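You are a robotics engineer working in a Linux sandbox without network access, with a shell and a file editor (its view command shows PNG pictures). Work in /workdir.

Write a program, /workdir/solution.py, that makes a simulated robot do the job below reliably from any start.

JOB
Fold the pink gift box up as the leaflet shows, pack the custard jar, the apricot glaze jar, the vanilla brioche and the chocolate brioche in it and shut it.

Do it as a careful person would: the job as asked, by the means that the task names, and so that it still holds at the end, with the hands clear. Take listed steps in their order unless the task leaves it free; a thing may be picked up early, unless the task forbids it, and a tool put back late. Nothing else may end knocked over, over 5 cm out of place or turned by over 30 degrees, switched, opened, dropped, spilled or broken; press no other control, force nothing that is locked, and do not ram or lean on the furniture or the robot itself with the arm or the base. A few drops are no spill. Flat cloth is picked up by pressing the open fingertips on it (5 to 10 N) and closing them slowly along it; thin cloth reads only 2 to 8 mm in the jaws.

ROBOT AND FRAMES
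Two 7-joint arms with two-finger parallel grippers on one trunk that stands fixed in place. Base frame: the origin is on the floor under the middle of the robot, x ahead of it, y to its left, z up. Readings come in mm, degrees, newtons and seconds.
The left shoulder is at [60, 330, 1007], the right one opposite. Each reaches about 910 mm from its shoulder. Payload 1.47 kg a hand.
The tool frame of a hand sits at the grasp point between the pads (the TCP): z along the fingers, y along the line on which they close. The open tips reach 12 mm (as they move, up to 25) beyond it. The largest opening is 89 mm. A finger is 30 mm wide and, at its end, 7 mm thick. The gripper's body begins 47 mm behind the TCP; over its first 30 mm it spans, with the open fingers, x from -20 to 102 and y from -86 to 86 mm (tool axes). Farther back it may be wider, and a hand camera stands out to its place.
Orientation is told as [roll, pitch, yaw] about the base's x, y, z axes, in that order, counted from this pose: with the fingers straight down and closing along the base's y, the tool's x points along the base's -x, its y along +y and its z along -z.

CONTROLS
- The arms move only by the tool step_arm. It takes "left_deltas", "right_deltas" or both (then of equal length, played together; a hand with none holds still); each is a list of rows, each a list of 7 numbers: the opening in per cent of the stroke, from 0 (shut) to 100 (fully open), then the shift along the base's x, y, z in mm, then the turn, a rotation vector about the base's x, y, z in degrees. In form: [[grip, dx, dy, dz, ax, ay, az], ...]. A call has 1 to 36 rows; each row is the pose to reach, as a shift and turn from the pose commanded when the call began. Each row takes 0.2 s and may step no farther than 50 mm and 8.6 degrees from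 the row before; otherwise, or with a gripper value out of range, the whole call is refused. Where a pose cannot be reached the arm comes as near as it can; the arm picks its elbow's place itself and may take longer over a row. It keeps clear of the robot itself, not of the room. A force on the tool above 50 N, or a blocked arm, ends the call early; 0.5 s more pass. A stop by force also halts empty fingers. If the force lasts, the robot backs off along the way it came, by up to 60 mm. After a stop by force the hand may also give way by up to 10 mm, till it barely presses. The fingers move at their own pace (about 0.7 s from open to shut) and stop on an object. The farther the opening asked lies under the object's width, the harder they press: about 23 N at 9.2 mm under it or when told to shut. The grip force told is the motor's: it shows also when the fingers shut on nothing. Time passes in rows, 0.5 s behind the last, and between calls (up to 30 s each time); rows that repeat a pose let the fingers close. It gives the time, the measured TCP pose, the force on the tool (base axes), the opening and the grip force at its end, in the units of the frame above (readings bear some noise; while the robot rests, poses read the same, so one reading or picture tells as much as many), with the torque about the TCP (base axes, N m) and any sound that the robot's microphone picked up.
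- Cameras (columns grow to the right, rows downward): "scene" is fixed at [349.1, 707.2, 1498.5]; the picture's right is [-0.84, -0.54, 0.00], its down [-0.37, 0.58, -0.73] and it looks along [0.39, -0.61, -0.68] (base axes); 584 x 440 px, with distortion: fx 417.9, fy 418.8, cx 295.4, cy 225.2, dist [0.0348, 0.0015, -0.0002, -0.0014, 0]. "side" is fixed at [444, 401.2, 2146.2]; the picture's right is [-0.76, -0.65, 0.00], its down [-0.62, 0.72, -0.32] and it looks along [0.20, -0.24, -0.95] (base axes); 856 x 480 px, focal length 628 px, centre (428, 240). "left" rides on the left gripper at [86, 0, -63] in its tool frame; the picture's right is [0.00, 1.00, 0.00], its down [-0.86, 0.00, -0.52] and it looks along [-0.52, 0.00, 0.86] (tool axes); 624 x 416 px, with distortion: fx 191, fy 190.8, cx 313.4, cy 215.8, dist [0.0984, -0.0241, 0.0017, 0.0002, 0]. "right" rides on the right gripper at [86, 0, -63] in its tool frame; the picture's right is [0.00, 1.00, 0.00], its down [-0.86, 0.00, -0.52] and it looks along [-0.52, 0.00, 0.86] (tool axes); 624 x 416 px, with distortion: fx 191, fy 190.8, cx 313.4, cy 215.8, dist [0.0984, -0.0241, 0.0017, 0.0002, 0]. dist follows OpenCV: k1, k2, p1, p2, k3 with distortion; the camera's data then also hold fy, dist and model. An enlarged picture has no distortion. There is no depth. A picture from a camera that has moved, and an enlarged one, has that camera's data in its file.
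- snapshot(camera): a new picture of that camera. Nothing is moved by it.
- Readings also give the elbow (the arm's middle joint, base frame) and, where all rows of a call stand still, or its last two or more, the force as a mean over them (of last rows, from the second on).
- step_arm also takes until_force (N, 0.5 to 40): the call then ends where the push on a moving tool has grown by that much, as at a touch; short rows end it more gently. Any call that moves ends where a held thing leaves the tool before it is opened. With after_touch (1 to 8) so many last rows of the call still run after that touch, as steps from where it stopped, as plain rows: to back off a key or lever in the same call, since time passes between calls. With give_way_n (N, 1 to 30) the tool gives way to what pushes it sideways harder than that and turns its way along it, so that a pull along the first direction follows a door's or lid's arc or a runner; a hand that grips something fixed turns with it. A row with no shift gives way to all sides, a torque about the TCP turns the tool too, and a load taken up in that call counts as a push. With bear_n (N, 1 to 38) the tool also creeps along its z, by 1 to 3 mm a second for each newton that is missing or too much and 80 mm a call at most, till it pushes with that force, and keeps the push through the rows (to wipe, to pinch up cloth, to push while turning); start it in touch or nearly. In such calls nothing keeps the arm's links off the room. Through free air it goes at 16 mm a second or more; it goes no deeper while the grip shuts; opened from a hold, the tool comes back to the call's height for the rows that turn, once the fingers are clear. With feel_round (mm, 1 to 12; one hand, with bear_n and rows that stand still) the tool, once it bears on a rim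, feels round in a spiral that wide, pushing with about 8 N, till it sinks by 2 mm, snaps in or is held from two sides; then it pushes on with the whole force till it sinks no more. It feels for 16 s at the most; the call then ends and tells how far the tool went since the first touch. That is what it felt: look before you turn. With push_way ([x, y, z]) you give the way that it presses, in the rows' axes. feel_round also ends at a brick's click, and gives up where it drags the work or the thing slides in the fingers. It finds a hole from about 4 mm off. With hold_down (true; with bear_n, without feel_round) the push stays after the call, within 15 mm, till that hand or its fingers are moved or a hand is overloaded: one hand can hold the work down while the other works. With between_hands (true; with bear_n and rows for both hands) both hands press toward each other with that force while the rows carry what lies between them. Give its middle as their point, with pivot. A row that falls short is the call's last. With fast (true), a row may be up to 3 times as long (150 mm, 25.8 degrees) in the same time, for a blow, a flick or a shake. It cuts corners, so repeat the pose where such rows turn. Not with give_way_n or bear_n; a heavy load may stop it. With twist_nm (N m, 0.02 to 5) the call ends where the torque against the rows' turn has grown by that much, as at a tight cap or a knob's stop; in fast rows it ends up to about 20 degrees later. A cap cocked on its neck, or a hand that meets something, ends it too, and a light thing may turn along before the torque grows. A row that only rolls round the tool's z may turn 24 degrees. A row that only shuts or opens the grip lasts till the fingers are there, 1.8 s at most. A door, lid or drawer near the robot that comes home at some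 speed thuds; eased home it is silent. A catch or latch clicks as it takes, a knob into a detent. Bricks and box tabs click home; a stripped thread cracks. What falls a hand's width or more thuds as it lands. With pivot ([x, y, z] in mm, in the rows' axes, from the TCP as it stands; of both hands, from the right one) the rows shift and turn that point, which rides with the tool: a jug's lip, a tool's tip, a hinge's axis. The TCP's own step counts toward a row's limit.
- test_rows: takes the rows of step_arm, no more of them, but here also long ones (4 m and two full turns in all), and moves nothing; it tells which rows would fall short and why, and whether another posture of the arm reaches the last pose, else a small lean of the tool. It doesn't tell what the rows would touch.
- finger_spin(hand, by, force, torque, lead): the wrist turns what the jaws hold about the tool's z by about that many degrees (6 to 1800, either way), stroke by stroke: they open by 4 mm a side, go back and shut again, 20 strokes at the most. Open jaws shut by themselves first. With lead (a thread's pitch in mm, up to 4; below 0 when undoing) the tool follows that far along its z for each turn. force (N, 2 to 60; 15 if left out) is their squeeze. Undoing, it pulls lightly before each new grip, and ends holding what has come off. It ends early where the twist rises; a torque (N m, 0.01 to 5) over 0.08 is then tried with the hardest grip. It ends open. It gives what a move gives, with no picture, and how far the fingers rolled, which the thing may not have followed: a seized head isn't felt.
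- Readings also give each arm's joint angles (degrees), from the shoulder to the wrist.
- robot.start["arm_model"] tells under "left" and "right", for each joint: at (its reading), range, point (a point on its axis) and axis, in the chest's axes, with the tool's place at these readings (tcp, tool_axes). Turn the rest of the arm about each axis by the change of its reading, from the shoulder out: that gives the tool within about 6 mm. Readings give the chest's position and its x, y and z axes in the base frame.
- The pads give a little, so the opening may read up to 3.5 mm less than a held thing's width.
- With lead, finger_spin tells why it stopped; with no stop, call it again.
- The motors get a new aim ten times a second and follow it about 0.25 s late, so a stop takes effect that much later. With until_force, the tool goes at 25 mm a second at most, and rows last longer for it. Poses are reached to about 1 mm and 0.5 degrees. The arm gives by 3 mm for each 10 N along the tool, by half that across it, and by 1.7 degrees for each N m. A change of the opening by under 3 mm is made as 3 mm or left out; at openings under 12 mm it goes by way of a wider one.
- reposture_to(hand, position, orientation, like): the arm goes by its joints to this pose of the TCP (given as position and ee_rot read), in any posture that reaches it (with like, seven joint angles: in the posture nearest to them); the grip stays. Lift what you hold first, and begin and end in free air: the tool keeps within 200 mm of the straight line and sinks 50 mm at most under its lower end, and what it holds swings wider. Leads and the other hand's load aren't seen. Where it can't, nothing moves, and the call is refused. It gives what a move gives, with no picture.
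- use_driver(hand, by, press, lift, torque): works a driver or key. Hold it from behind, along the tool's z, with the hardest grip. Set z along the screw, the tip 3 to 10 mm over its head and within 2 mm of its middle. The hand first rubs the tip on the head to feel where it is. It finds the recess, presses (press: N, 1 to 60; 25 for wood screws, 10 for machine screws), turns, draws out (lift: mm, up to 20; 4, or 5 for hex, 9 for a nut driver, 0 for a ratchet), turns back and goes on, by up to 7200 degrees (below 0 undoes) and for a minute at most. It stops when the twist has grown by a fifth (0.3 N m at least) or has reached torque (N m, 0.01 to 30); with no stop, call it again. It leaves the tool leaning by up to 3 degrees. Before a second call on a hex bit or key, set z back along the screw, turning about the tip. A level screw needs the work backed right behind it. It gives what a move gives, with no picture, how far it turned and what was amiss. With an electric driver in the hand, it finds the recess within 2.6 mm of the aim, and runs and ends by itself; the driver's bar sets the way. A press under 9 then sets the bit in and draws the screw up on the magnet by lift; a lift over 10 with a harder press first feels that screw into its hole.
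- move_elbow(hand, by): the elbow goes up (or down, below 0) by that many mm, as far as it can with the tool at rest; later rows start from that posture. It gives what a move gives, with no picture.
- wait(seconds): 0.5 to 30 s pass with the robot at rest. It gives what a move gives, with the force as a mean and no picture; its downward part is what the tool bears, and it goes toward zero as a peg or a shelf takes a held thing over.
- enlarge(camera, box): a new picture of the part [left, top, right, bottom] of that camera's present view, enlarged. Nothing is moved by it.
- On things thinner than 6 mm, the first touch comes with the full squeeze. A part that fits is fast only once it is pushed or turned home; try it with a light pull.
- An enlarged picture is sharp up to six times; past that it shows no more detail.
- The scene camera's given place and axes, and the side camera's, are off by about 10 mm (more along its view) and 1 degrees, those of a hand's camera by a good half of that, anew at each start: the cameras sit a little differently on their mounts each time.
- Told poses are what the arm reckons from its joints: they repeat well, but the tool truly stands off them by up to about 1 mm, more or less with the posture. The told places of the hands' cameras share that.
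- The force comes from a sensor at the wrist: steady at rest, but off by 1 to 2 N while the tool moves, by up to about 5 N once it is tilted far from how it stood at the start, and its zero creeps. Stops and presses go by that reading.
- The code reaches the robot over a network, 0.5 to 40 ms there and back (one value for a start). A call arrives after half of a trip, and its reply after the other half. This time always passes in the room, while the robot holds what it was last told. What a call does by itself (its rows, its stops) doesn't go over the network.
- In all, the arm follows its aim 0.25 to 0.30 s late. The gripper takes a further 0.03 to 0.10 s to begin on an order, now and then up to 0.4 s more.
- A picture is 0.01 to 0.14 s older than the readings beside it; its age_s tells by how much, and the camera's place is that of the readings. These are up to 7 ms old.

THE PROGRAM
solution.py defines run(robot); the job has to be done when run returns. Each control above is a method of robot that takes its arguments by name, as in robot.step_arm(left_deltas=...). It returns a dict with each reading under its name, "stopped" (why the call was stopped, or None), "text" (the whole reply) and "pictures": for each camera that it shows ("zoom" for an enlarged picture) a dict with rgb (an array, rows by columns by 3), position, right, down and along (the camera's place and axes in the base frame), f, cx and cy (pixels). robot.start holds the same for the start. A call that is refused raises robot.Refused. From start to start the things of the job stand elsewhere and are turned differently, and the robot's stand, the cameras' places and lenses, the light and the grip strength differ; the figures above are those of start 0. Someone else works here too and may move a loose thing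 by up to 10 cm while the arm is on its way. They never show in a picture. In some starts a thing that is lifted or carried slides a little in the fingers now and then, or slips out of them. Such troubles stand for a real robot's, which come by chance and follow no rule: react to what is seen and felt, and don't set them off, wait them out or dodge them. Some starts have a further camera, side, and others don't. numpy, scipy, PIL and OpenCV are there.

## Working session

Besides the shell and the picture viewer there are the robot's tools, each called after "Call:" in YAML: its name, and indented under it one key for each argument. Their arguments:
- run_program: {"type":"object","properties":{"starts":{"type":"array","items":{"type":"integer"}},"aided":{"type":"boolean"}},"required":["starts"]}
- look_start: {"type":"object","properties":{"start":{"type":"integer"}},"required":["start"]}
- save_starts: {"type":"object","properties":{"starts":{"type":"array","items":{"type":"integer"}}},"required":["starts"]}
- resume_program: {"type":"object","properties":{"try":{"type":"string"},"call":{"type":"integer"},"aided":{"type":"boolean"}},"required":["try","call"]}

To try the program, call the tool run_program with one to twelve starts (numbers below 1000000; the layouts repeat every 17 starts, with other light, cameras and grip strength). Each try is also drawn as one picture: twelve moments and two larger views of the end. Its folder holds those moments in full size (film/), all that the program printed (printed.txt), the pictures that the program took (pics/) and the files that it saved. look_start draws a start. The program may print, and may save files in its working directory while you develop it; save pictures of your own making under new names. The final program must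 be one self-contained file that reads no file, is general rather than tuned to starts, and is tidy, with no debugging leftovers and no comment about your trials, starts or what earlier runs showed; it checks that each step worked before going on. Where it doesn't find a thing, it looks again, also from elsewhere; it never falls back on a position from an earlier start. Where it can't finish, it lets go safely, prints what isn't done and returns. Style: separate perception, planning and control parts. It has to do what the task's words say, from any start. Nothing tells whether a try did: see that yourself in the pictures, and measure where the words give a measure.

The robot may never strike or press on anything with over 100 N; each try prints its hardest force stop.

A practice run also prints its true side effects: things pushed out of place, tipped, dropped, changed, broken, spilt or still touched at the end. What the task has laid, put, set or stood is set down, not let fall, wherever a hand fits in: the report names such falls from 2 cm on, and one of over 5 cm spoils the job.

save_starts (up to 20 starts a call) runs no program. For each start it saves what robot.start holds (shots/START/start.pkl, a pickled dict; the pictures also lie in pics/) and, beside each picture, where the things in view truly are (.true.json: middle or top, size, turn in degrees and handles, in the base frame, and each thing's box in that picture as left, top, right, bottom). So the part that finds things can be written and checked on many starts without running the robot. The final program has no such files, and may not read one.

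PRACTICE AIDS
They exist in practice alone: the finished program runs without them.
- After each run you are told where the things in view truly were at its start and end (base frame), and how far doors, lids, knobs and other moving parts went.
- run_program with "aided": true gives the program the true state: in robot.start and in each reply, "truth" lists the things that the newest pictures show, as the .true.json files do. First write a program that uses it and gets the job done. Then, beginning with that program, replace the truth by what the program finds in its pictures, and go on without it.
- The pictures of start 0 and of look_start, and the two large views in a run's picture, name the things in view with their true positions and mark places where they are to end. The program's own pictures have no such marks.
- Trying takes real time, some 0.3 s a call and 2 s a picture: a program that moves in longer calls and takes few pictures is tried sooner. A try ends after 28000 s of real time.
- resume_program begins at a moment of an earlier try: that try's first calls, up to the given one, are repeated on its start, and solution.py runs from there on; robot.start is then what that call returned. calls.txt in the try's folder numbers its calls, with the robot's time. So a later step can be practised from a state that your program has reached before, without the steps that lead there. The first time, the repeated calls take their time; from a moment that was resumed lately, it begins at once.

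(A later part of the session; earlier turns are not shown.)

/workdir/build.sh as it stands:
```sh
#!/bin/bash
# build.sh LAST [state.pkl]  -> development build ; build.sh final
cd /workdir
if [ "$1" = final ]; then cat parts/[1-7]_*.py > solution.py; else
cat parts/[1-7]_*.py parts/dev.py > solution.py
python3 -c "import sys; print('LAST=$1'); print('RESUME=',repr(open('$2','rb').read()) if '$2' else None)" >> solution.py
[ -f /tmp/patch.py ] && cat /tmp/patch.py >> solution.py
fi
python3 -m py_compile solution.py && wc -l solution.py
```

```bash
cd /workdir; cat parts/6_*.py parts/7_*.py
```

```text
# ======================================================================================
# The steps of the job
# ======================================================================================

PLACE = {"x": 5, "y": 5, "yaw": 2}
PARK = {s: Pose((390, 500 * s, 1080), axes(-UP, (1, 0, 0)), 0) for s in SIDES}


def require(condition, complaint):
    if not condition:
        raise Trouble(complaint)


def arc(pose_at, first, last, step=5):
    return [pose_at(angle) for angle in sweep(first, last, step)]


class Job:
    def __init__(self, robot):
        self.rig = Rig(robot)
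        self.box = self.table = self.board = self.scene = None
        self.views, self.inside = [], {}

    # ---- looking

    def pictures(self, box):
        """What both hands' cameras and the scene camera show of the box."""
        self.views = [self.rig.snapshot(NAME[s]) for s in SIDES] + [self.rig.close_up(self.scene, box.corners())]
        return self.views

    def glance(self, folds=None):
        """Measure the box's place and these folds ({panel: how far it may be off}) from where the hands are."""
        box = refit_box(self.pictures(self.box), self.box, {**PLACE, **(folds or {})})
        share, count = agreement(self.views, box)
        require(share > 0.6 and count > 30, "the box does not show as it should")
        self.box = box

    def look(self, folds=None, sides=SIDES):
        """The same from above the box and, failing that, from other places."""
        for turn, higher in ((0, 0), (25, 50), (-20, 50)):
            above = Frame(self.box["x"], self.box["y"], self.box["z"] + higher, turn)
            self.rig.fly({s: LOOK[s] for s in sides}, above)
            try:
                return self.glance(folds)
            except Trouble:
                pass
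        raise Trouble("the box does not show as it should")

    def feel_height(self, box):
        """The table's height, by a touch on the blank."""
        rig = self.rig
        rig.fly({LEFT: box.frame.pose(probe_pose(200)), RIGHT: PARK[RIGHT]})
        rig.go({LEFT: probe_pose(18)}, box.frame)
        require(rig.feel(LEFT, -30 * UP, 2) is not None, "the table is not where it seems to be")
        height = rig.measured(LEFT).backed(-tip_length(0)).p[2] - CARD
        rig.go({LEFT: probe_pose(200)}, box.frame)
        return height

    def survey(self):
        """Find the blank, the table's edge and the board, and learn how the cameras sit on their mounts."""
        rig, unknown = self.rig, {"x": 50, "y": 50, "z": 50, "yaw": 10}
        views = [rig.snapshot(camera) for camera in ("scene", "left", "right")]
        self.scene = views[0]
        box = search_flat_blank(views, np.arange(620, 861, 30))
        box = fit_box(views, box, unknown, rig.mounts, (40, 30, 25, 18, 12, 8, 5, 4))
        middle = Frame(*box.frame.point((55, 0, 0)), 0)
        views = views[1:]
        for poses in SURVEY:
            rig.fly(poses, middle)
            views += [rig.snapshot(NAME[s]) for s in SIDES]
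        views.append(rig.close_up(self.scene, box.corners()))
        box = fit_box(views, box, unknown, rig.mounts)
        self.box, self.views = fit_box(views, box.but({"z": self.feel_height(box)}), PLACE, rig.mounts), views
        self.scene.set_mount(rig.mounts["scene"])
        share, count = agreement(views, self.box)
        require(share > 0.85 and count > 500, "the flat blank is not found")
        self.table = find_table_edge(views, self.box)
        require(self.table is not None, "the table's edge is not found")
        self.board = find_board(views + [self.scene], self.table)
        require(self.board is not None, "the board is not found")
        self.look()

    # ---- the front and back walls

    def bring_to_edge(self):
        """Slide the blank square to the table's edge, so that its front panel overhangs."""
        rig, lead = self.rig, vec(-4, 0, 0)
        for attempt in range(7):
            spot = working_spot(self.table, self.board, self.box, 80, margin=18)
            off = vec(*spot.local(self.box.frame.o)[:2], wrap(self.box["yaw"] - spot.yaw))
            if -6 < off[0] < 5 and -8 < off[1] < 25 and abs(off[2]) < 3:
                return
            frame = self.box.frame
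            rig.go({s: [drag_pose(s, frame, z) for z in (200, 60)] for s in SIDES}, mm=45)
            self.glance()
            if np.linalg.norm(self.box.frame.o - frame.o) < 10:
                # The blank lags behind the fingers, so they go on by a share of what was missing before.
                lead = np.clip(lead - 0.6 * off * (attempt > 0), (-12, -5, -3), (12, 5, 3))
                path = slide_path(self.board, self.box, Frame(*spot.point((*lead[:2], 0)), spot.yaw + lead[2]))
                rig.go({s: drag_pose(s, frame, 12) for s in SIDES})
                rig.go({s: drag_pose(s, frame, -2) for s in SIDES}, mm=4)
                rig.go({s: [drag_pose(s, f, -2) for f in path] for s in SIDES}, mm=10)
                rig.go({s: [drag_pose(s, path[-1], z) for z in (4, 15, 200)] for s in SIDES})
                self.box = self.box.at(spot)
            self.look()
        raise Trouble("the blank will not slide to the table's edge")

    def fold_back_wall(self):
        """Tip the blank over the table's edge to get a finger under it, hold it down and swing the wall over."""
        rig, flat = self.rig, self.box["back"] < 30
        if flat:
            self.bring_to_edge()
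        frame, first = self.box.frame, 20 if flat else self.box["back"] - 12
        swing = np.clip((rig.arm[LEFT].span(frame.pose(back_push(45))) - 668) / 3.5, 0, 15)
        push = functools.partial(back_push, swing=swing)
        beside = back_push(first, 2 * swing).shifted((0, 60, 0))
        rig.prepare(LEFT, [beside.shifted((-20, 0, 130)), beside] + arc(push, first, 142, 12), frame)
        rig.go({LEFT: beside}, frame)
        if flat:
            edge = -self.table.local(frame.point((0, -35, 0)))[0]
            rig.prepare(RIGHT, [seesaw_pose(edge, 0, 130), seesaw_pose(edge, 26), hold_from_front(60)], frame)
            rig.go({RIGHT: seesaw_pose(edge, 0, 12)}, frame)
            rig.go({RIGHT: [seesaw_pose(edge, a, -a / 17) for a in (0, 13, 26)]}, frame, mm=3)
        rig.go({LEFT: push(first)}, frame, mm=15)
        if flat:
            rig.go({RIGHT: [seesaw_pose(edge, 13), seesaw_pose(edge, 0, 10)]}, frame, mm=4)
            rig.go({RIGHT: seesaw_pose(edge, 0, 90)}, frame)
        rig.prepare(RIGHT, [hold_from_front(110), hold_from_front(-8)], frame)
        rig.go({RIGHT: hold_from_front(30)}, frame)
        rig.go({RIGHT: hold_from_front(-8)}, frame, mm=5)
        rig.go({LEFT: arc(push, first, 142, 4)}, frame, mm=15)
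        rig.wait(30)
        rig.go({LEFT: arc(push, 142, 68, 4)}, frame, mm=15)
        rig.go({LEFT: [back_push(68, swing + 12).shifted(d) for d in ((0, 62, 15), (-55, 68, 110))],
                RIGHT: [hold_from_front(15), hold_from_front(140).shifted((-20, -50, 0))]}, frame)
        self.box = self.box.but({"back": 78, "lid": -6})
        self.look({"back": 20, "lid": 8, ("back ear", LEFT): 10, ("back ear", RIGHT): 10, ("wing", LEFT): 8})
        require(self.box["back"] > 62, "the back wall does not stand")

    def fold_front_wall(self):
        """Lift the overhanging front panel, then crease it far past upright with the bottom held down."""
        rig, flat = self.rig, self.box["front"] < 30
        if flat:
            self.bring_to_edge()
        frame, first = self.box.frame, -12 if flat else self.box["front"] - 18
        before = front_push(first).shifted((-32, 0, 0))
        rig.prepare(LEFT, [hold_from_left(0, 150).shifted((-30, 60, 0)), hold_from_left(0, -5)], frame)
        rig.go({LEFT: hold_from_left(0, 15)}, frame)
        rig.prepare(RIGHT, [before.shifted((30, -60, 150)), before] + arc(front_push, first, 142, 15), frame)
        rig.go({RIGHT: [before.shifted((0, 0, 70)), before]}, frame)
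        rig.go({LEFT: hold_from_left(0, -5), RIGHT: front_push(first)}, frame, mm=8)
        rig.go({RIGHT: arc(front_push, first, 110, 4) + arc(front_push, 110, 50, 4)}, frame, mm=15)
        rig.go({LEFT: [hold_from_left(0, 12), hold_from_left(35, 12)]}, frame)
        rig.go({LEFT: hold_from_left(35, -5)}, frame, mm=5)
        rig.go({RIGHT: arc(front_push, 50, 142, 4)}, frame, mm=15)
        rig.wait(30)
        rig.go({RIGHT: arc(front_push, 142, 62, 4)}, frame, mm=15)
        rig.go({LEFT: [hold_from_left(35, 15), hold_from_left(10, 150).shifted((0, 70, 0))],
                RIGHT: [front_push(62).shifted(d) for d in ((-30, -30, 40), (-20, -70, 150))]}, frame)
        self.box = self.box.but({"front": 79})
        self.look({"front": 20, "back": 4, "lid": 4})
        require(self.box["front"] > 62, "the front wall does not stand")

    # ---- the ears

    def hold_front_wall(self, s):
        """Take the front wall in hand s and stand it upright."""
        rig, frame, angle = self.rig, self.box.frame, self.box["front"]
        rig.fly({-s: PARK[-s]})
        rig.prepare(s, [front_pinch(s, angle, 45, 190), front_pinch(s, angle, 45)], frame)
        rig.go({s: front_pinch(s, angle, 45)}, frame)
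        rig.grip({s: 0})
        require(1 < rig.measured(s).w < 6, "the front wall is not in the hand")
        rig.go({s: [front_pinch(s, 90.5), front_pinch(s, 90.5).shifted((0, 0, -3))]}, frame, mm=8)
        self.box = self.box.but({"front": 90.5})

    def carry(self, s, spot):
        """Slide the box to spot by the front wall that hand s holds."""
        held = front_pinch(s, 90.5)
        path = [self.box.frame] + slide_path(self.board, self.box, spot)
        self.rig.go({s: [f.pose(held.shifted(UP)) for f in path] + [spot.pose(held.shifted(-3 * UP))]}, mm=15, deg=3)
        self.box = self.box.at(spot)

    def free_front_wall(self, s):
        self.rig.grip({s: 40})
        self.rig.go({s: front_pinch(s, 88, 40, 170)}, self.box.frame)

    def straighten_wing(self):
        """Bend back the left wing, which raising the back wall has left in the side flap's way."""
        rig, frame, turn = self.rig, self.box.frame, functools.partial(wing_turn, self.box)
        near = turn(self.box["wing", LEFT], 45)
        rig.prepare(LEFT, [near.backed(55), near, turn(-24)], frame)
        rig.go({LEFT: near}, frame)
        rig.grip({LEFT: 0})
        rig.go({LEFT: arc(turn, self.box["wing", LEFT], -24) + arc(turn, -24, -5)}, frame, mm=10)
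        rig.grip({LEFT: 30})
        rig.go({LEFT: [turn(-5, 30).backed(42).shifted(d) for d in ((0, 0, 0), (-60, 30, 0))]}, frame)
        self.box = self.box.but({("wing", LEFT): -5})

    def fold_ears(self, s):
        """Crease both ears of side s inward while the other hand holds the front wall."""
        rig = self.rig
        room = [ear_push(s, end, 85, angle).shifted((0, s * out, 0))
                for end in (1, -1) for angle, out in ((-30, 40), (30, 0), (140, 0))]
        self.hold_front_wall(-s)
        self.carry(-s, working_spot(self.table, self.board, self.box, 84, (470, 470), room, 15))
        self.look({"back": 4, "lid": 4, ("back ear", s): 10, ("front ear", s): 5}, [s])
        if s == LEFT and self.box["wing", s] > 0:
            self.straighten_wing()
        frame, out = self.box.frame, vec(0, 45 * s, 0)
        for end, wall in ((1, "back"), (-1, "front")):
            push = functools.partial(ear_push, s, end, self.box[wall])
            first = min(self.box[wall + " ear", s], 50) - 25
            rig.prepare(s, [push(first).shifted(out + 110 * UP), push(first), push(70), push(142)], frame)
            rig.go({s: [push(first).shifted(out), push(first)]}, frame)
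            rig.go({s: arc(push, first, 142, 8)}, frame, mm=12)
            rig.wait(10)
            rig.go({s: arc(push, 142, 60, 8) + [push(60).shifted(out + 40 * UP)]}, frame, mm=12)
            self.box = self.box.but({(wall + " ear", s): 82})
        rig.shift(s, 100 * UP)
        self.free_front_wall(-s)
        self.box = self.box.but({"front": 80})
        self.look({"front": 5, "back": 5, "lid": 4, ("back ear", s): 15, ("front ear", s): 15, ("wing", s): 8})
        require(min(self.box["back ear", s], self.box["front ear", s]) > 62, f"a {NAME[s]} ear does not stay in")

    # ---- the side walls

    def square_walls(self):
        """Stand both walls upright by pressing on the left ears, then keep them so by the right ears."""
        rig, frame = self.rig, self.box.frame
        path, over = squaring_path(self.box["back"], self.box["front"]), ears_pinch(105, 45).shifted((-30, 0, 0))
        above, eased = path[0].shifted(15 * UP), path[-1].opened(path[-1].w + 5)
        rig.prepare(LEFT, [above.backed(70).shifted(45 * UP), above, eased], frame)
        rig.prepare(RIGHT, [over.shifted((-10, 0, 70)), ears_pinch(41, 45)], frame)
        rig.go({LEFT: [above.backed(40), above], RIGHT: over}, frame)
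        rig.go({LEFT: path[0]}, frame, mm=3)
        rig.go({LEFT: [pose for pose in path for _ in range(2)]}, frame)
        rig.grip({LEFT: eased.w})
        rig.go({RIGHT: ears_pinch(41, 45)}, frame)
        rig.grip({RIGHT: 0})
        require(1 < rig.measured(RIGHT).w < 7, "the right ears are not in the hand")
        rig.go({LEFT: [eased.shifted(20 * UP), eased.shifted(60 * UP).backed(70)]}, frame)
        rig.shift(RIGHT, -3 * UP)
        self.box = squared = self.box.but({"front": 89.5, "back": 89.5, ("back ear", RIGHT): 90, ("front ear", RIGHT): 90})
        self.look({"back": 8}, [LEFT])
        require(self.box["back"] > 85, "the back wall does not stand upright")
        self.box = squared

    def roll_side(self, s, spot):
        """Raise side flap s, slide the box to spot, roll the flap over the ears and press its tabs home.

        The other hand holds the box, and tips it at first to let a finger under the flap.
        """
        rig, frame = self.rig, self.box.frame
        lift, roll, rock = (functools.partial(pose_at, s) for pose_at in (flap_lift, flap_roll, flap_rock))
        first, held = 38, frame.local_pose(rig.aim[-s])
        rising = [lift(first).backed(60).shifted(90 * UP)] + arc(lift, first, 90, 35)
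        rolling = [lift(90)] + arc(roll, 0, 180, 15) + [seat_pose(s, seat, 100) for seat in SEAT_SPOTS]
        rig.prepare(s, rising + [frame.local_pose(spot.pose(q)) for q in rolling], frame)
        tipped = held.turned((1, 0, 0), 25 * s, vec(0, -103 * s, 0)).shifted(3 * UP)
        rig.go({s: lift(first).backed(60), -s: tipped}, frame, deg=3)
        rig.go({s: lift(first)}, frame, mm=15)
        rig.go({-s: held}, frame, deg=3)
        rig.go({s: arc(lift, first, 90)}, frame, mm=15)
        self.box = self.box.but({("outer", s): 90})
        if np.linalg.norm(spot.o - frame.o) > 1:
            rig.go({s: [f.pose(lift(90)) for f in (frame, spot, spot)],
                    -s: [f.pose(held.shifted(z * UP)) for f, z in ((frame, 4), (spot, 4), (spot, 0))]}, mm=10)
            self.box, frame = self.box.at(spot), spot
        rig.go({s: arc(roll, 0, 180)}, frame, mm=8)
        clicks = rig.clicks
        for inward in (1, 1, 2, 3):
< truncated lines 275-297 >
...lf.box = self.box.but({("outer", s): 90, ("top", s): 90})

    def fold_left_wall(self):
        clicks = self.rig.clicks
        spot = working_spot(self.table, self.board, self.box, 84, (585, 535), margin=15)
        if np.linalg.norm(spot.o - self.box.frame.o) > 20:
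            self.hold_front_wall(LEFT)
            self.carry(LEFT, spot)
            self.free_front_wall(LEFT)
            self.look({"front": 8, "back": 4, "lid": 4})
        self.square_walls()
        self.roll_side(LEFT, self.box.frame)
        self.rig.grip({RIGHT: 30})
        self.rig.go({RIGHT: [ears_pinch(80, 30).shifted((-25, 0, 0)), ears_pinch(170, 30).shifted((-50, 0, 0))]}, self.box.frame)
        self.check_side(LEFT, clicks)

    def fold_right_wall(self):
        clicks = self.rig.clicks
        self.hold_front_wall(LEFT)
        folded = self.box.but({("outer", RIGHT): 90})
        self.roll_side(RIGHT, working_spot(self.table, self.board, folded, 118, (490, 490), margin=85))
        self.lean_lid()
        self.rig.fly({RIGHT: PARK[RIGHT]})
        self.free_front_wall(LEFT)
        self.check_side(RIGHT, clicks)

    # ---- packing

    def finder(self, views):
        return ItemFinder(views, self.table, self.board, self.box)

    def look_into_box(self, item):
        """Measure the box's place and tell which items are in it, from a second place if this one does not show."""
        self.look({"lid": 5}, [RIGHT])
        for point in ((-25, 0, 177), (-40, item.slot[1], 200)):
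            self.rig.go({RIGHT: grasp_pose(point, 0, 30, 88)}, self.box.frame)
            self.inside = self.finder([self.rig.snapshot("right")]).find(ITEMS, self.box.frame.o, 90)
            if item in self.inside:
                break

    def search_item(self, item):
        """Look over the board and, till the item shows clearly, round about.  Gives {item: Found} for all seen."""
        rig, seen, outside = self.rig, dict(self.inside), [other for other in ITEMS if other not in self.inside]
        for spots in lookouts(self.board, self.box.frame):
            views = []
            for spot in spots:
                rig.fly({RIGHT: grasp_pose(spot + 227 * UP, rig.arm[RIGHT].ahead(spot), 30, 88)})
                views.append(rig.snapshot("right"))
            for other, found in self.finder(views).find(outside, spots.mean(axis=0), 230).items():
                seen[other] = max(found, seen.get(other, found), key=lambda fit: fit.score)
            if item in self.inside or item in seen and seen[item].score > 0.5:
                break
        require(item in seen, f"the {item.name} is not found")
        return seen

    def hover_over(self, found, others):
        """Bring the open hand near an item, for the best move that the arm can make.  Gives that move, or None."""
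        rig = self.rig
        for move in Mover(rig.arm[RIGHT], self.table, self.board, self.box, found, others).moves():
            near = move.grasp.shifted(80 * move.way)
            with contextlib.suppress(OutOfReach):
                rig.prepare(RIGHT, [near.shifted(45 * UP), near, move.grasp] + move.onward)
                rig.go({RIGHT: [near, move.grasp.shifted(60 * move.way)]})
                return move
        return None

    def approach(self, item):
        """Find the item and plan its move, anew if it is no longer there when the hand arrives."""
        for _ in range(3):
            seen = self.search_item(item)
            found = seen.pop(item)
            move = self.hover_over(found, list(seen.values()))
            if move is None:
                return None
            now = self.finder([self.rig.snapshot("right")]).match(item, found.axis, found.middle, 30, 2)
            if now.score > 0.2 and np.linalg.norm(now.middle - found.middle) < 12:
                return move._replace(grasp=move.grasp.shifted(now.middle - found.middle))
            if item in self.inside:
                return move
            self.rig.go({RIGHT: [move.grasp.shifted(80 * move.way + up * UP) for up in (0, 80)]})
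        raise Trouble(f"the {item.name} is not where it seems to be")

    def move_item(self, item, move):
        """Take the item, carry it, and let go only once it stands."""
        rig = self.rig
        rig.go({RIGHT: move.grasp.shifted(45 * move.way)})
        require(rig.feel(RIGHT, -45 * move.way, 4) is None, f"the hand cannot get round the {item.name}")
        rig.grip({RIGHT: move.onward[0].w})
        require(rig.grips(RIGHT), f"the {item.name} is not in the hand")
        rig.go({RIGHT: rig.aim[RIGHT].shifted(8 * UP)}, mm=4, carrying=True)
        rig.go({RIGHT: move.onward}, mm=14, deg=5, carrying=True)
        require(rig.grips(RIGHT), f"the {item.name} has slipped from the hand")
        rig.feel(RIGHT, -28 * UP, 2)
        rig.grip({RIGHT: move.away[0].w})
        rig.go({RIGHT: move.away[1:]})

    def in_the_way(self, item):
        """Whether an item in the box takes up the place of one that is yet to come."""
        place = self.box.frame.local(self.inside[item].middle)[:2]
        return any(np.linalg.norm(place - other.slot) < 42 for other in ITEMS if other not in self.inside)

    def pack(self, item):
        """Move the item, standing it up first if it has fallen, till it stands in the box."""
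        self.rig.fly({LEFT: PARK[LEFT]})
        for _ in range(5):
            fits = item in self.inside and not self.in_the_way(item)
            if fits and self.inside[item].upright:
                return
            move = self.approach(item)
            if move is None:
                return require(fits, f"the {item.name} is out of reach")
            self.move_item(item, move)
            self.look_into_box(item)
        raise Trouble(f"the {item.name} does not stand in the box")

    # ---- the lid

    def crease_tuck(self):
        """Fold the tuck flap over in the right hand's jaws while the left hand holds the box."""
        rig = self.rig
        self.look({"lid": 5, "tuck": 10})
        frame, lid, tuck = self.box.frame, self.box["lid"], self.box["tuck"]
        rig.prepare(LEFT, [wall_pinch(-45, 170, 30), wall_pinch(-25, 50, 30)], frame)
        rig.go({LEFT: [wall_pinch(-30, 100, 30), wall_pinch(-25, 50, 30)]}, frame)
        rig.grip({LEFT: 0})
        require(4 < rig.measured(LEFT).w < 14, "the left wall is not in the hand")
        rig.shift(LEFT, -3 * UP)
        over = arc(lambda a: tuck_pinch(np.interp(a, [0, 60, 140], [lid, -8, -25]), a), tuck, 142, 6)
        back = arc(lambda a: tuck_pinch(np.interp(a, [80, 142], [lid - 2, -25]), a), 142, 80, 7)
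        near = tuck_pinch(lid, tuck, 50)
        rig.prepare(RIGHT, [near.backed(60), near] + over, frame)
        rig.go({RIGHT: near}, frame)
        rig.grip({RIGHT: 0})
        require(1 < rig.measured(RIGHT).w < 6, "the tuck flap is not in the hand")
        rig.go({RIGHT: over}, frame, mm=10)
        rig.wait(15)
        rig.go({RIGHT: back}, frame)
        rig.grip({s: 30 for s in SIDES})
        rig.go({RIGHT: back[-1].opened(30).backed(90), LEFT: wall_pinch(-40, 150, 30)}, frame)
        self.box = self.box.but({"tuck": 80})
        self.look({"lid": 8, "tuck": 15})
        require(self.box["tuck"] > 60, "the tuck flap does not stay folded")

    def crease_wings(self):
        """With a wing in each hand, bend the lid forward a little, then fold the wings."""
        rig, frame, lid = self.rig, self.box.frame, self.box["lid"]
        wing = {s: self.box["wing", s] for s in SIDES}
        bend = {s: arc(lambda a: wing_pinch(s, a, wing[s]).shifted(-1.5 * UP), lid, 30, 6)
                + arc(lambda a: wing_pinch(s, a, wing[s]), 30, 3, 6) for s in SIDES}
        fold = {s: [wing_pinch(s, 3, a) for a in np.linspace(wing[s], 78, 12)]
                + arc(lambda a: wing_pinch(s, np.interp(a, [40, 78], [11, 3]), a), 78, 40) for s in SIDES}
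        near = {s: wing_pinch(s, lid, wing[s], 40) for s in SIDES}
        for s in SIDES:
            rig.prepare(s, [near[s].backed(55), near[s]] + bend[s] + fold[s], frame)
        rig.go(near, frame)
        rig.grip({s: 0 for s in SIDES})
        require(all(1 < rig.measured(s).w < 6 for s in SIDES), "a wing is not in the hand")
        rig.go(bend, frame, mm=10)
        rig.go(fold, frame, mm=10)
        rig.grip({s: 25 for s in SIDES})
        rig.go({s: fold[s][-1].opened(25).backed(70) for s in SIDES}, frame)
        self.box = self.box.but({"lid": 11, ("wing", LEFT): 38, ("wing", RIGHT): 38})
        self.look({"lid": 8, "tuck": 5, ("wing", LEFT): 12, ("wing", RIGHT): 12})
        require(min(self.box["wing", s] for s in SIDES) > 22, "a wing does not stay folded")

    def lower_lid(self):
        """Press the wings in, push the lid down till they are between the side walls, and keep it there."""
        rig, frame, lid = self.rig, self.box.frame, self.box["lid"]
        for s in SIDES:
            beside = lid_corner(s, lid, gap=16, out=80)
            rig.prepare(s, [beside.shifted(50 * UP), beside, lid_corner(s, lid), lid_corner(s, 69)], frame)
        rig.go({s: lid_corner(s, lid, gap=16, out=80) for s in SIDES}, frame)
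        rig.go({s: [lid_corner(s, lid, gap=16, out=26), lid_corner(s, lid, gap=6)] for s in SIDES}, frame, mm=6)
        rig.go({s: arc(functools.partial(lid_corner, s), lid, 52) for s in SIDES}, frame, mm=8)
        require(all(np.linalg.norm(rig.force(s)) < 12 for s in SIDES), "the wings do not go in between the walls")
        rig.go({s: [lid_corner(s, 52, opening, out=8) for opening in (50, 65, 80)] for s in SIDES}, frame, mm=4)
        rig.go({LEFT: [lid_corner(LEFT, 52, 80, 25, out) for out in (12, 60)]}, frame)
        # Pushing the lid has drawn the box forward.
        self.box = self.box.at(Frame(*frame.point((-13, 0, 0)), frame.yaw))
        rig.go({LEFT: [lid_press(44).shifted((0, 60, 60)), lid_press(44).shifted(15 * UP)]}, self.box.frame)
        rig.shift(LEFT, -29 * UP, mm=4)
        rig.go({RIGHT: [lid_corner(RIGHT, 52, 80, 25, out) for out in (12, 110)]}, frame)
        self.box = self.box.but({"lid": 50, ("wing", LEFT): 88, ("wing", RIGHT): 88})

    def tuck_in(self):
        """Steer the tuck flap in behind the front wall while the left hand lowers the lid."""
        rig, frame = self.rig, self.box.frame
        lid, press = lid_follower(frame.local_pose(rig.aim[LEFT]))
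        ready = tuck_push(50, 60, 38).shifted((-20, 0, 0))
        rig.go({LEFT: press(50), RIGHT: [ready.shifted((-20, -60, 40)), ready]}, frame)
        rig.go({RIGHT: arc(lambda a: tuck_push(50, a, 33), 60, 117, 8)}, frame, mm=8)
        steer = [tuck_push(a, *lookup([(50, 117, 33), (63, 117, 26), (69, 110, 23)], a)) for a in sweep(50, 69, 3)]
        rig.go({LEFT: arc(press, 50, 69, 3), RIGHT: steer}, frame, mm=5)
        rig.shift(RIGHT, frame.R @ (-40, -20, 20), mm=10)
        self.box = self.box.but({"lid": 69, "tuck": 97})

    def shut_lid(self):
        rig = self.rig
        self.lower_lid()
        self.look({"x": 10, "lid": 8, "tuck": 5}, [RIGHT])
        self.tuck_in()
        self.look({"lid": 5, "tuck": 15}, [RIGHT])
        require(self.box["tuck"] > 88, "the tuck flap is not behind the front wall")
        lid, press = lid_follower(self.box.frame.local_pose(rig.aim[LEFT]))
        rig.go({LEFT: arc(press, lid, 84, 3)}, self.box.frame, mm=4)
        require(rig.feel(LEFT, -24 * UP, 10) is not None, "the lid does not come home")
        rig.shift(LEFT, 20 * UP, mm=5)
        rig.shift(LEFT, 100 * UP)
        self.box = self.box.but({"lid": 90, "tuck": 90})
        self.look({"lid": 10})
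        require(self.box["lid"] > 82, "the lid does not stay shut")

    # ---- the whole job

    def set_down(self, s):
        """Lower what the hand holds till it stands, if need be from another posture of the arm."""
        try:
            self.rig.feel(s, -200 * UP, 2)
        except OutOfReach:
            self.rig.fly({s: self.rig.aim[s].shifted(60 * UP)})
            self.rig.feel(s, -200 * UP, 2)

    def let_go(self):
        """Set down or release what the hands hold, draw them back along their fingers and raise them."""
        rig = self.rig
        rig.resume_from_measured()
        rig.aim = dict(rig.sent)
        for s in sorted(SIDES, key=lambda s: rig.grips(s)):
            with contextlib.suppress(Trouble, rig.robot.Refused):
                if rig.grips(s):
                    if rig.measured(s).w > 30:
                        self.set_down(s)
                    rig.grip({s: rig.measured(s).w + 12})
            if self.box is not None and rig.aim[s].p[2] < self.box["z"] + 250:
                with contextlib.suppress(Trouble, rig.robot.Refused):
                    rig.go({s: rig.aim[s].backed(60)}, mm=15)
                with contextlib.suppress(Trouble, rig.robot.Refused):
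                    rig.shift(s, (self.box["z"] + 270 - rig.aim[s].p[2]) * UP)

    def steps(self):
        """What each step is for, the step, and how to take stock before it is tried again."""
        def review(*panels):
            return functools.partial(self.look, {"lid": 8, **{panel: 35 for panel in panels}})

        def side(s):
            return [(part, s) for part in ("outer", "top", "inner")]

        return [("finding the blank and the board", self.survey, functools.partial(self.rig.fly, PARK)),
                ("folding the back wall", self.fold_back_wall, review("back")),
                ("folding the front wall", self.fold_front_wall, review("front")),
                *[(f"folding the {NAME[s]} ears", functools.partial(self.fold_ears, s),
                   review("front", "back", ("front ear", s), ("back ear", s))) for s in SIDES],
                ("folding the left wall", self.fold_left_wall, review("front", "back", *side(LEFT))),
                ("folding the right wall", self.fold_right_wall, review(*side(RIGHT))),
                *[(f"packing the {item.name}", functools.partial(self.pack, item),
                   functools.partial(self.look_into_box, item)) for item in ITEMS],
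                ("folding the tuck flap", self.crease_tuck, review("tuck")),
                ("folding the lid's wings", self.crease_wings, review(("wing", LEFT), ("wing", RIGHT))),
                ("shutting the lid", self.shut_lid, review("lid", "tuck"))]


def carry_out(job, purpose, step, review):
    """Try a step a few times, letting go and looking anew in between.  Tells whether it has worked."""
    for attempt in range(4):
        try:
            if attempt:
                review()
            step()
            return True
        except (Trouble, job.rig.robot.Refused) as trouble:
            print(f"Trouble in {purpose}: {trouble}")
            job.let_go()
    return False


def run(robot):
    job = Job(robot)
    steps = job.steps()
    while steps and carry_out(job, *steps[0]):
        steps.pop(0)
    with contextlib.suppress(Trouble, robot.Refused):
        job.rig.fly(PARK)
    print("Not done: " + ", ".join(step[0] for step in steps) if steps else "The box is folded, packed and shut.")
```

```bash
cd /workdir; grep -n "def lookouts" -A28 parts/4_planning.py; ls runs/099_start103/ runs/099_start103/pics | tail -60; cat /tmp/tf.py | head -60
```

```text
415:def lookouts(board, frame):
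416-    """Pairs of spots on the table from above which to look for items: the board, beside the box, farther off."""
417-    middle = vec(*board.mean(axis=0), frame.o[2])
418-    return [middle + [(-35, 25, 0), (15, -35, 0)], frame.point([(-30, -220, 0), (50, -280, 0)]),
419-            middle + [(-60, -150, 0), (90, -110, 0)]]
420-
421-
422-class Mover:
423-    """Plans the right hand's moves of one item, among the box, the board and the other items."""
424-
425-    def __init__(self, arm, table, board, box, found, others):
426-        self.arm, self.table, self.board, self.frame = arm, table, board, box.frame
427-        self.found, self.item, self.others = found, found.item, others
428-        self.wide = self.item.width + 22 if found.on_end else 76
429-        steps = np.linspace(0, 1, 16)
430-        top = [(*(board[0] + a * (board[1] - board[0]) + b * (board[3] - board[0])), box["z"] + BOARD_HEIGHT)
431-               for a in steps for b in steps]
432-        self.clutter = KDTree(np.vstack([box_points(box), top] + [other.middle + other.item.surface(other.axis)[0] for other in others]))
433-
434-    def gap(self, poses):
435-        balls = np.vstack([hand_balls(pose) for pose in poses])
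436-        return (self.clutter.query(balls[:, :3])[0] - balls[:, 3]).min()
437-
438-    def strain(self, pose):
439-        span = self.arm.span(pose)
440-        return max(320 - span, 0, span - 670) / 10
441-
442-    def grasps(self, turns, tilts, slanting=False):
443-        """(cost, turn from straight ahead, tilt, way) of the grasps for which there is room, the best first."""
411_zoom.json
411_zoom.png
413_right.json
413_right.png
415_right.json
415_right.png
418_right.json
418_right.png
420_right.json
420_right.png
422_right.json
422_right.png
424_right.json
424_right.png
428_right.json
428_right.png
441_left.json
441_left.png
442_right.json
442_right.png
443_zoom.json
443_zoom.png
445_right.json
445_right.png
447_right.json
447_right.png
449_right.json
449_right.png
451_right.json
451_right.png
453_right.json
453_right.png
455_right.json
455_right.png
459_right.json
459_right.png
468_right.json
468_right.png
472_left.json
472_left.png
473_right.json
473_right.png
474_zoom.json
474_zoom.png
476_right.json
476_right.png
478_right.json
478_right.png
481_right.json
481_right.png
483_right.json
483_right.png
485_right.json
485_right.png
487_right.json
487_right.png
489_right.json
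489_right.png
491_right.json
491_right.png
import pickle,sys,numpy as np,time,re,glob
sys.path.insert(0,'/tmp'); from new import *
from multiprocessing import Pool
D,LAY=pickle.load(open('/tmp/D.pkl','rb'))
END={'103':(528,169,-2),'105':(531,234,0),'108':(488,120,0),'109':(490,116,0),'110':(490,125,-1),'115':(486,250,0),'116':(485,187,0),'117':(530,121,0),'118':(492,227,0)}
def board_of(k):
    T=LAY[k]; c=np.mean([T[i.name]['centre'][:2] for i in ITEMS],axis=0)
    return np.array(rectangle(-90,90,-90,90))@rot(UP,T['custard jar']['yaw'])[:2,:2].T+c
def one(d):
    v=View('right',d['pic'],d['mount']); T=LAY[d['k']]
    if d['box']: box=Box(d['box'])
    else: x,y,a=END[d['run'][-3:]]; box=Box(dict(x=x,y=y,z=740,yaw=a))
    b=board_of(d['k']); F=ItemFinder([v],Frame(box['x']-118,0,740,0),b,box); t=time.time()
    over=np.hypot(*(v.p[:2]-box.frame.o[:2]))<60 and v.p[2]<1030
    if over: seen=F.find(ITEMS,box.frame.o,90)
    elif v.p[1]<box['y']-170: seen=F.find(ITEMS,vec(*b.mean(0),740),230)
    else: return []
    out=[]
    for i,f in seen.items():
        if F.in_box(f.middle): e=np.linalg.norm(box.frame.local(f.middle)[:2]-i.slot); w='box' if over else 'boxfar'
        else: e=np.linalg.norm((f.middle-T[i.name]['centre'])[:2]); w='open' if v.p[2]>1010 else 'near'
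        out.append((d['run'],d['num'],i.name[:3],w,round(float(f.score),2),round(float(e),1),round(float(f.axis[2]),1),np.round(f.middle).astype(int).tolist()))
    return out+[(d['run'],d['num'],'n','box' if over else 'open',len(seen),time.time()-t)]
if __name__=='__main__':
    R=sum(Pool(2).map(one,[d for d in D if d['run'][:3] in('087','088') and not (d['run'][-3:] in('103','105','110') and d['num']>(417 if '103' in d['run'] else 395))],4),[]); pickle.dump(R,open('/tmp/R.pkl','wb'))
    for w in('open','near','box'):
        for n in('cus','apr','van','cho'):
            g=np.array([r[4:6] for r in R if r[2]==n and r[3]==w and r[5]<12 and r[6]==1]); print(w,n,len(g),'score min/5%/med',g[:,0].min(),np.percentile(g[:,0],5).round(2),np.median(g[:,0]),'err med/max',np.median(g[:,1]),g[:,1].max())
    for r in R:
        if r[2]!='n' and r[3]!='boxfar' and (r[5]>=12 or r[6]!=1): print(r)
    import itertools
    for run,g in itertools.groupby([r for r in R if r[2]=='n'],key=lambda r:r[0]): print(run,' '.join(f"{r[3][0]}{r[4]}" for r in g))
    print('time',max(r[5] for r in R if r[2]=='n'))
```

```bash
cd /workdir; cat /tmp/h4.py; cat runs/099_start103/printed.txt | tail -40; cat parts/dev.py
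```

```text
def run(robot):
    job=Job(Spy(robot)); JOB.append(job); rig=job.rig; d=pickle.loads(RESUME); rig.mounts=d["mounts"]; job.box=Box(d["box"]); job.table=Frame(*d["table"]); job.board=d["board"]
    job.inside={i:Found(i,d['pk'][i.name],UP,1) for i in ITEMS if i.name in d['pk']}; job.scene=rig.snapshot("scene")
    it=ITEMS[3]; rig.sent[RIGHT].w=45; rig.aim[RIGHT].w=45; rig.sent[LEFT].w=0; rig.aim[LEFT].w=0; fr=job.box.frame
    go=rig.go
    def dropping(paths,frame=None,mm=40,deg=8,carrying=False):
        if carrying and mm==14 and DROPS and abs(fr.local(paths[RIGHT][-1].p)[1])<90:
            p,az,tl,spin=DROPS.pop(0); q=fr.pose(grasp_pose(p,az,tl,45)); q=q.turned(q.R[:,2],spin,q.p)
            go({RIGHT:[paths[RIGHT][0],fr.pose(grasp_pose((*p[:2],120),0,25,45)),q]},mm=14,carrying=True); rig.grip({RIGHT:75}); rig.shift(RIGHT,60*UP); rig.snapshot("right"); print("  DROP",tr(it.name)); raise Trouble("dropped")
        return go(paths,frame,mm,deg,carrying)
    rig.go=dropping
    move=next(Mover(rig.arm[RIGHT],job.table,job.board,job.box,Found(it,vec(579,-268,773),UP,1),[]).moves())
    try: rig.go({RIGHT:move.onward},mm=14,carrying=True)
    except Trouble: job.let_go()
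    name,step,review=job.steps()[10]
    for _ in range(5):
        try: review(); step(); break
        except Trouble as e:
            print("T",e); job.let_go()
            if "not found" in str(e): break
    print("end",tr(it.name))
  DROP [527, -79, 764] t73
   inside ['apr 0.89 t0 [2. 3.]', 'cus 0.68 t0 [-4. -0.]', 'van 0.67 t0 [1. 0.]']
   search cho 0.57 [527, -77, 763] t72 true [527, -79, 764] t73 others 3
   move #29 [528 -78 764] tilt 30 42 to [511 -63 766]
   inside ['apr 0.89 t0 [2. 3.]', 'van 0.69 t0 [1. 0.]', 'cus 0.68 t0 [-4. -0.]']
   search cho 0.53 [512, -63, 761] t0 true [511, -65, 762] t0 others 3
   move #59 [510 -62 766] tilt 25 25 to [507 132 766]
  DROP [427, -78, 762] t153
T dropped
   inside ['apr 0.89 t0 [2. 3.]', 'van 0.69 t0 [1. 0.]', 'cus 0.65 t0 [-4. -0.]']
T the chocolate brioche is not found
end [427, -78, 762] t153


# ---------------------------------------------------------------- development wrapper
import pickle, traceback, sys, os
TN={"front wall":"front","back wall":"back","lid":"lid","tuck flap":"tuck"}
for _s in SIDES:
    for a,b in (("front ear","front ear"),("back ear","back ear"),("lid wing","wing"),("outer wall","outer"),("wall top","top"),("inner wall","inner")): TN[f"{NAME[_s]} {a}"]=(b,_s)
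def short(k): return k if isinstance(k,str) else NAME[k[1]][0].upper()+"".join(w[0] for w in k[0].split())
FILM=None; RETRY=False; JOB=[]
class Spy:
    def __init__(s,robot): s.r=robot; s.start=robot.start; s.Refused=robot.Refused; s.truth={}; s.when={}; s.n=0; s.k=0; s.moved=0; s.see(robot.start)
    def see(s,r):
        for t in r.get("truth") or []:
            n=t["name"].replace("pink gift box","").strip() or "box"; n=TN.get(n,n); s.truth[n]=t; s.when[n]=s.n
    def __getattr__(s,name):
        def call(**k):
            try: r=getattr(s.r,name)(**k)
            except s.Refused as e: print("   refused",name,str(e)[:90]); s.n+=1; raise
            s.n+=1
            if name in("step_arm","reposture_to","wait"): s.moved=s.n
            if name=="move_elbow": print("   elbow",k["hand"],np.round(r[k["hand"]+"_joint angles"]))
            s.see(r)
            ex=[l for l in r["text"].split("\n") if ("heard" in l or "stopped in" in l or "out of reach" in l or "fall short" in l) and "as much as was" not in l]
            if FILM and name in("step_arm","reposture_to") and FILM[0]<=s.k<FILM[1]:
                fr=[f for f in traceback.extract_stack() if f.name not in("call","go","shift","grip","feel","note","fly","prepare","reposture")][-1]
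                px=JOB[0].scene.project(JOB[0].box.frame.point(FILM[2])); h=FILM[3]*JOB[0].scene.focal[0]/JOB[0].scene.depth(JOB[0].box.frame.point(FILM[2]))
                s.see(s.r.enlarge(camera="scene",box=[int(max(px[0]-h,0)),int(max(px[1]-h*.75,0)),int(px[0]+h),int(px[1]+h*.75)]))
                if not all(n in s.fresh() for n in FILM[4]): s.see(s.r.snapshot(camera="side" if "side" in s.start["pictures"] else "left"))
                print(f"   f{s.k} {name[:4]} L{fr.lineno}"," ".join(f"{short(n)}={s.truth[n]['now']:.0f}" if n!="box" else "box%d,%d,%d"%(*s.truth[n]['centre'][:2],s.truth[n]['yaw']+90) for n in FILM[4] if n in s.fresh()),*[np.round(r[h+"_wrist_force"]).astype(int) for h in("left","right")],*[round(r[h+"_opening"]) for h in("left","right")],*[round(r[h+"_position"][2],1) for h in("left","right")],*[np.round(r[h+"_joint angles"]).astype(int) for h in FILM[5:]])
            if name in("step_arm","wait") and max(np.linalg.norm(r[h+"_wrist_force"]) for h in("left","right"))>27: print(f"   F #{s.r._n} L{[f.lineno for f in traceback.extract_stack() if f.name not in('call','go','shift','grip','feel','wait')][-1]}",*[np.round(r[h+"_wrist_force"]).astype(int) for h in("left","right")])
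            s.k+=name in("step_arm","reposture_to")
            if ex: print(f"   #{s.r._n} {name[:4]}",re.sub(r"the commanded pose.*|\(1 is at the shoulder\)|row \d+, ","", " | ".join(ex))[:170])
            return r
        return call
    def fresh(s): return [k for k in s.truth if s.when[k]>=s.moved]
def tell(job,tag,folds=()):
    sp=job.rig.robot; b=job.box; o=f"{tag} #{sp.r._n} box {b['x']:.1f},{b['y']:.1f},{b['yaw']:.1f} ag%.2f/%d"%agreement(job.views,b)
    if "box" in sp.fresh():
        t=sp.truth["box"]; o+=f" err({b['x']-t['centre'][0]:.1f},{b['y']-t['centre'][1]:.1f},{wrap(b['yaw']-90-t['yaw']):.1f})"+(f" TILT{t['tilt']}" if t.get('tilt',0)>1 else "")
    for k in PANELS:
        t=sp.truth[k]["now"] if k in sp.fresh() and "now" in sp.truth[k] else None
        if k in folds: o+=f" {short(k)}={b[k]:.0f}"+(f"/{t:.0f}" if t is not None else "")
        elif t is not None and abs(t-b[k])>2.5: o+=f" ({short(k)}={b[k]:.0f}/{t:.0f})"
    print(o)
def spy_on(job):
    g=job.glance
    def glance(folds=None):
        try: g(folds)
        finally: tell(job,"  see",folds or ())
    job.glance=glance
def peek(job,tag,*names):
    sp=job.rig.robot
    for cam in ("side","left","right","scene"):
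        if all(n in sp.fresh() for n in names): break
        try: sp.snapshot(camera=cam)
        except Exception: pass
    print(f"  peek {tag} #{sp.r._n}"," ".join(f"{short(n)}={sp.truth[n]['now']:.1f}" for n in names if n in sp.fresh()),*[np.round(job.rig.force(s),1) for s in SIDES],[round(job.rig.measured(s).w,1) for s in SIDES])
def run(robot):
    job=Job(Spy(robot)); JOB.append(job); spy_on(job); steps=job.steps(); first=0
    if RESUME:
        d=pickle.loads(RESUME); first=d.pop("i"); job.rig.mounts=d.pop("mounts")
        job.box=Box(d.pop("box")); job.table=Frame(*d.pop("table")); pk=d.pop('pk',{}); job.inside={i:Found(i,pk[i.name],UP,1) for i in ITEMS if i.name in pk}; job.__dict__.update(d); job.scene=job.rig.snapshot("scene")
    lg=job.let_go
    def let_go():
        print("   TROUBLE at call",robot._n,"lines",[f.lineno for f in traceback.extract_tb(sys.exc_info()[2])][1:4])
        if not RETRY: raise KeyboardInterrupt
        lg()
    job.let_go=let_go
    for i,(name,step,review) in list(enumerate(steps))[first:LAST]:
        try:
            if not carry_out(job,name,step,review): return
        except KeyboardInterrupt: return
        if i==0: tell(job,"survey"); print("   z %.1f edge %.1f yaw %.1f"%(job.box["z"],job.table.o[0],job.table.yaw),np.round(job.board.mean(0)),[(c[0],np.round(m,1).tolist()) for c,m in job.rig.mounts.items()])
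        pickle.dump(dict(i=i+1,mounts=job.rig.mounts,box=job.box.values,table=(*job.table.o,job.table.yaw),board=job.board,pk={i.name:f.middle for i,f in job.inside.items()}),open(f"state{i+1}.pkl","wb"))
        print(f"== {i+1} done: {name} resume {robot._n-1} t={job.rig.readings['time']:.0f}")
```

```bash
cd /workdir; ./build.sh final; python3 - <<'E'
import ast,re,collections
src=open('solution.py').read(); t=ast.parse(src)
words=collections.Counter(re.findall(r'[A-Za-z_][A-Za-z_0-9]*',src))
for n in ast.walk(t):
    if isinstance(n,(ast.FunctionDef,ast.ClassDef)) and words[n.name]<2 and not n.name.startswith('__'): print('unused def',n.name)
    if isinstance(n,(ast.Import,ast.ImportFrom)):
        for a in n.names:
            if words[(a.asname or a.name).split('.')[0]]<2: print('unused import',a.name)
for n in t.body:
    if isinstance(n,ast.Assign):
        for x in ast.walk(n.targets[0]):
            if isinstance(x,ast.Name) and words[x.id]<2: print('unused const',x.id)
print(max(len(l) for l in src.split('\n')))
print([l for l in src.split('\n') if re.search(r'print\(|open\(|truth|pickle|start \d|trial|run \d',l)])
import builtins
names={x.id for x in ast.walk(t) if isinstance(x,ast.Name) and isinstance(x.ctx,ast.Load)}
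bound={x.id for x in ast.walk(t) if isinstance(x,ast.Name) and not isinstance(x.ctx,ast.Load)}|{x.name for x in ast.walk(t) if isinstance(x,(ast.FunctionDef,ast.ClassDef,ast.ExceptHandler))}|{x.arg for x in ast.walk(t) if isinstance(x,ast.arg)}|{(a.asname or a.name) for x in ast.walk(t) if isinstance(x,(ast.Import,ast.ImportFrom)) for a in x.names}
print('undefined',names-bound-set(dir(builtins)))
E
sed -n 270,302p parts/6_job.py
```

```text
2093 solution.py
unused def run
137
['    def cost(trial):', '        return mismatch(views, trial) + 2e-4 * sum(((trial[k] - box[k]) / doubt[k]) ** 2 for k in doubt)', '                trial = best.but({key: best[key] + way * share * doubt[key]})', '                if cost(trial) < least:', '                    best, least = trial, cost(trial)', '    trials = [(slope, np.histogram(x - slope * y, np.arange(xs[0] - 200, xs[-1] + 200, 2.0)))', '    slope, (counts, bins) = max(trials, key=lambda t: np.convolve(t[1][0], [1, 2, 1], "same").max())', '            print(f"Trouble in {purpose}: {trouble}")', '    print("Not done: " + ", ".join(step[0] for step in steps) if steps else "The box is folded, packed and shut.")']
undefined set()
                    -s: [f.pose(held.shifted(z * UP)) for f, z in ((frame, 4), (spot, 4), (spot, 0))]}, mm=10)
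            self.box, frame = self.box.at(spot), spot
        rig.go({s: arc(roll, 0, 180)}, frame, mm=8)
        clicks = rig.clicks
        for inward in (1, 1, 2, 3):
            if rig.clicks == clicks:
                rig.go({s: [rock(-2)] * 3 + arc(rock, -2, -7, 1) + arc(rock, -7, inward, 1) + [rock(inward)]}, frame)
        rig.grip({s: 30})
        rig.go({s: [roll(180).opened(30).shifted(d) for d in ((-10, 0, 30), (-30, 10 * s, 75))]}, frame)
        for seat in SEAT_SPOTS:
            rig.go({s: [seat_pose(s, seat, 100), seat_pose(s, seat, 82)]}, frame)
            rig.feel(s, -30 * UP, 25)
            rig.go({s: seat_pose(s, seat, 100)}, frame)
        rig.shift(s, frame.R @ (-15, 30 * s, 70))
        self.box = self.box.but({("outer", s): 90, ("top", s): 90, ("inner", s): 90, "front": 89.5, "back": 89.5,
                                 ("back ear", s): 90, ("front ear", s): 90})

    def lean_lid(self):
        """Bend the lid back, out of the way of the packing."""
        away = lid_lean(15).shifted((-20, -60, 0))
        self.rig.prepare(RIGHT, [away, lid_lean(15), lid_lean(-34)], self.box.frame)
        self.rig.go({RIGHT: arc(lid_lean, 15, -34, 7) + arc(lid_lean, -34, 0, 12) + [away]}, self.box.frame, mm=15)
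        self.box = self.box.but({"lid": -14})

    def check_side(self, s, clicks):
        self.look({"lid": 6, ("outer", s): 15, ("top", s): 15})
        require(self.rig.clicks > clicks and self.box["outer", s] > 80, f"the {NAME[s]} wall is not locked")
        self.box = self.box.but({("outer", s): 90, ("top", s): 90})

    def fold_left_wall(self):
        clicks = self.rig.clicks
        spot = working_spot(self.table, self.board, self.box, 84, (585, 535), margin=15)
        if np.linalg.norm(spot.o - self.box.frame.o) > 20:
```

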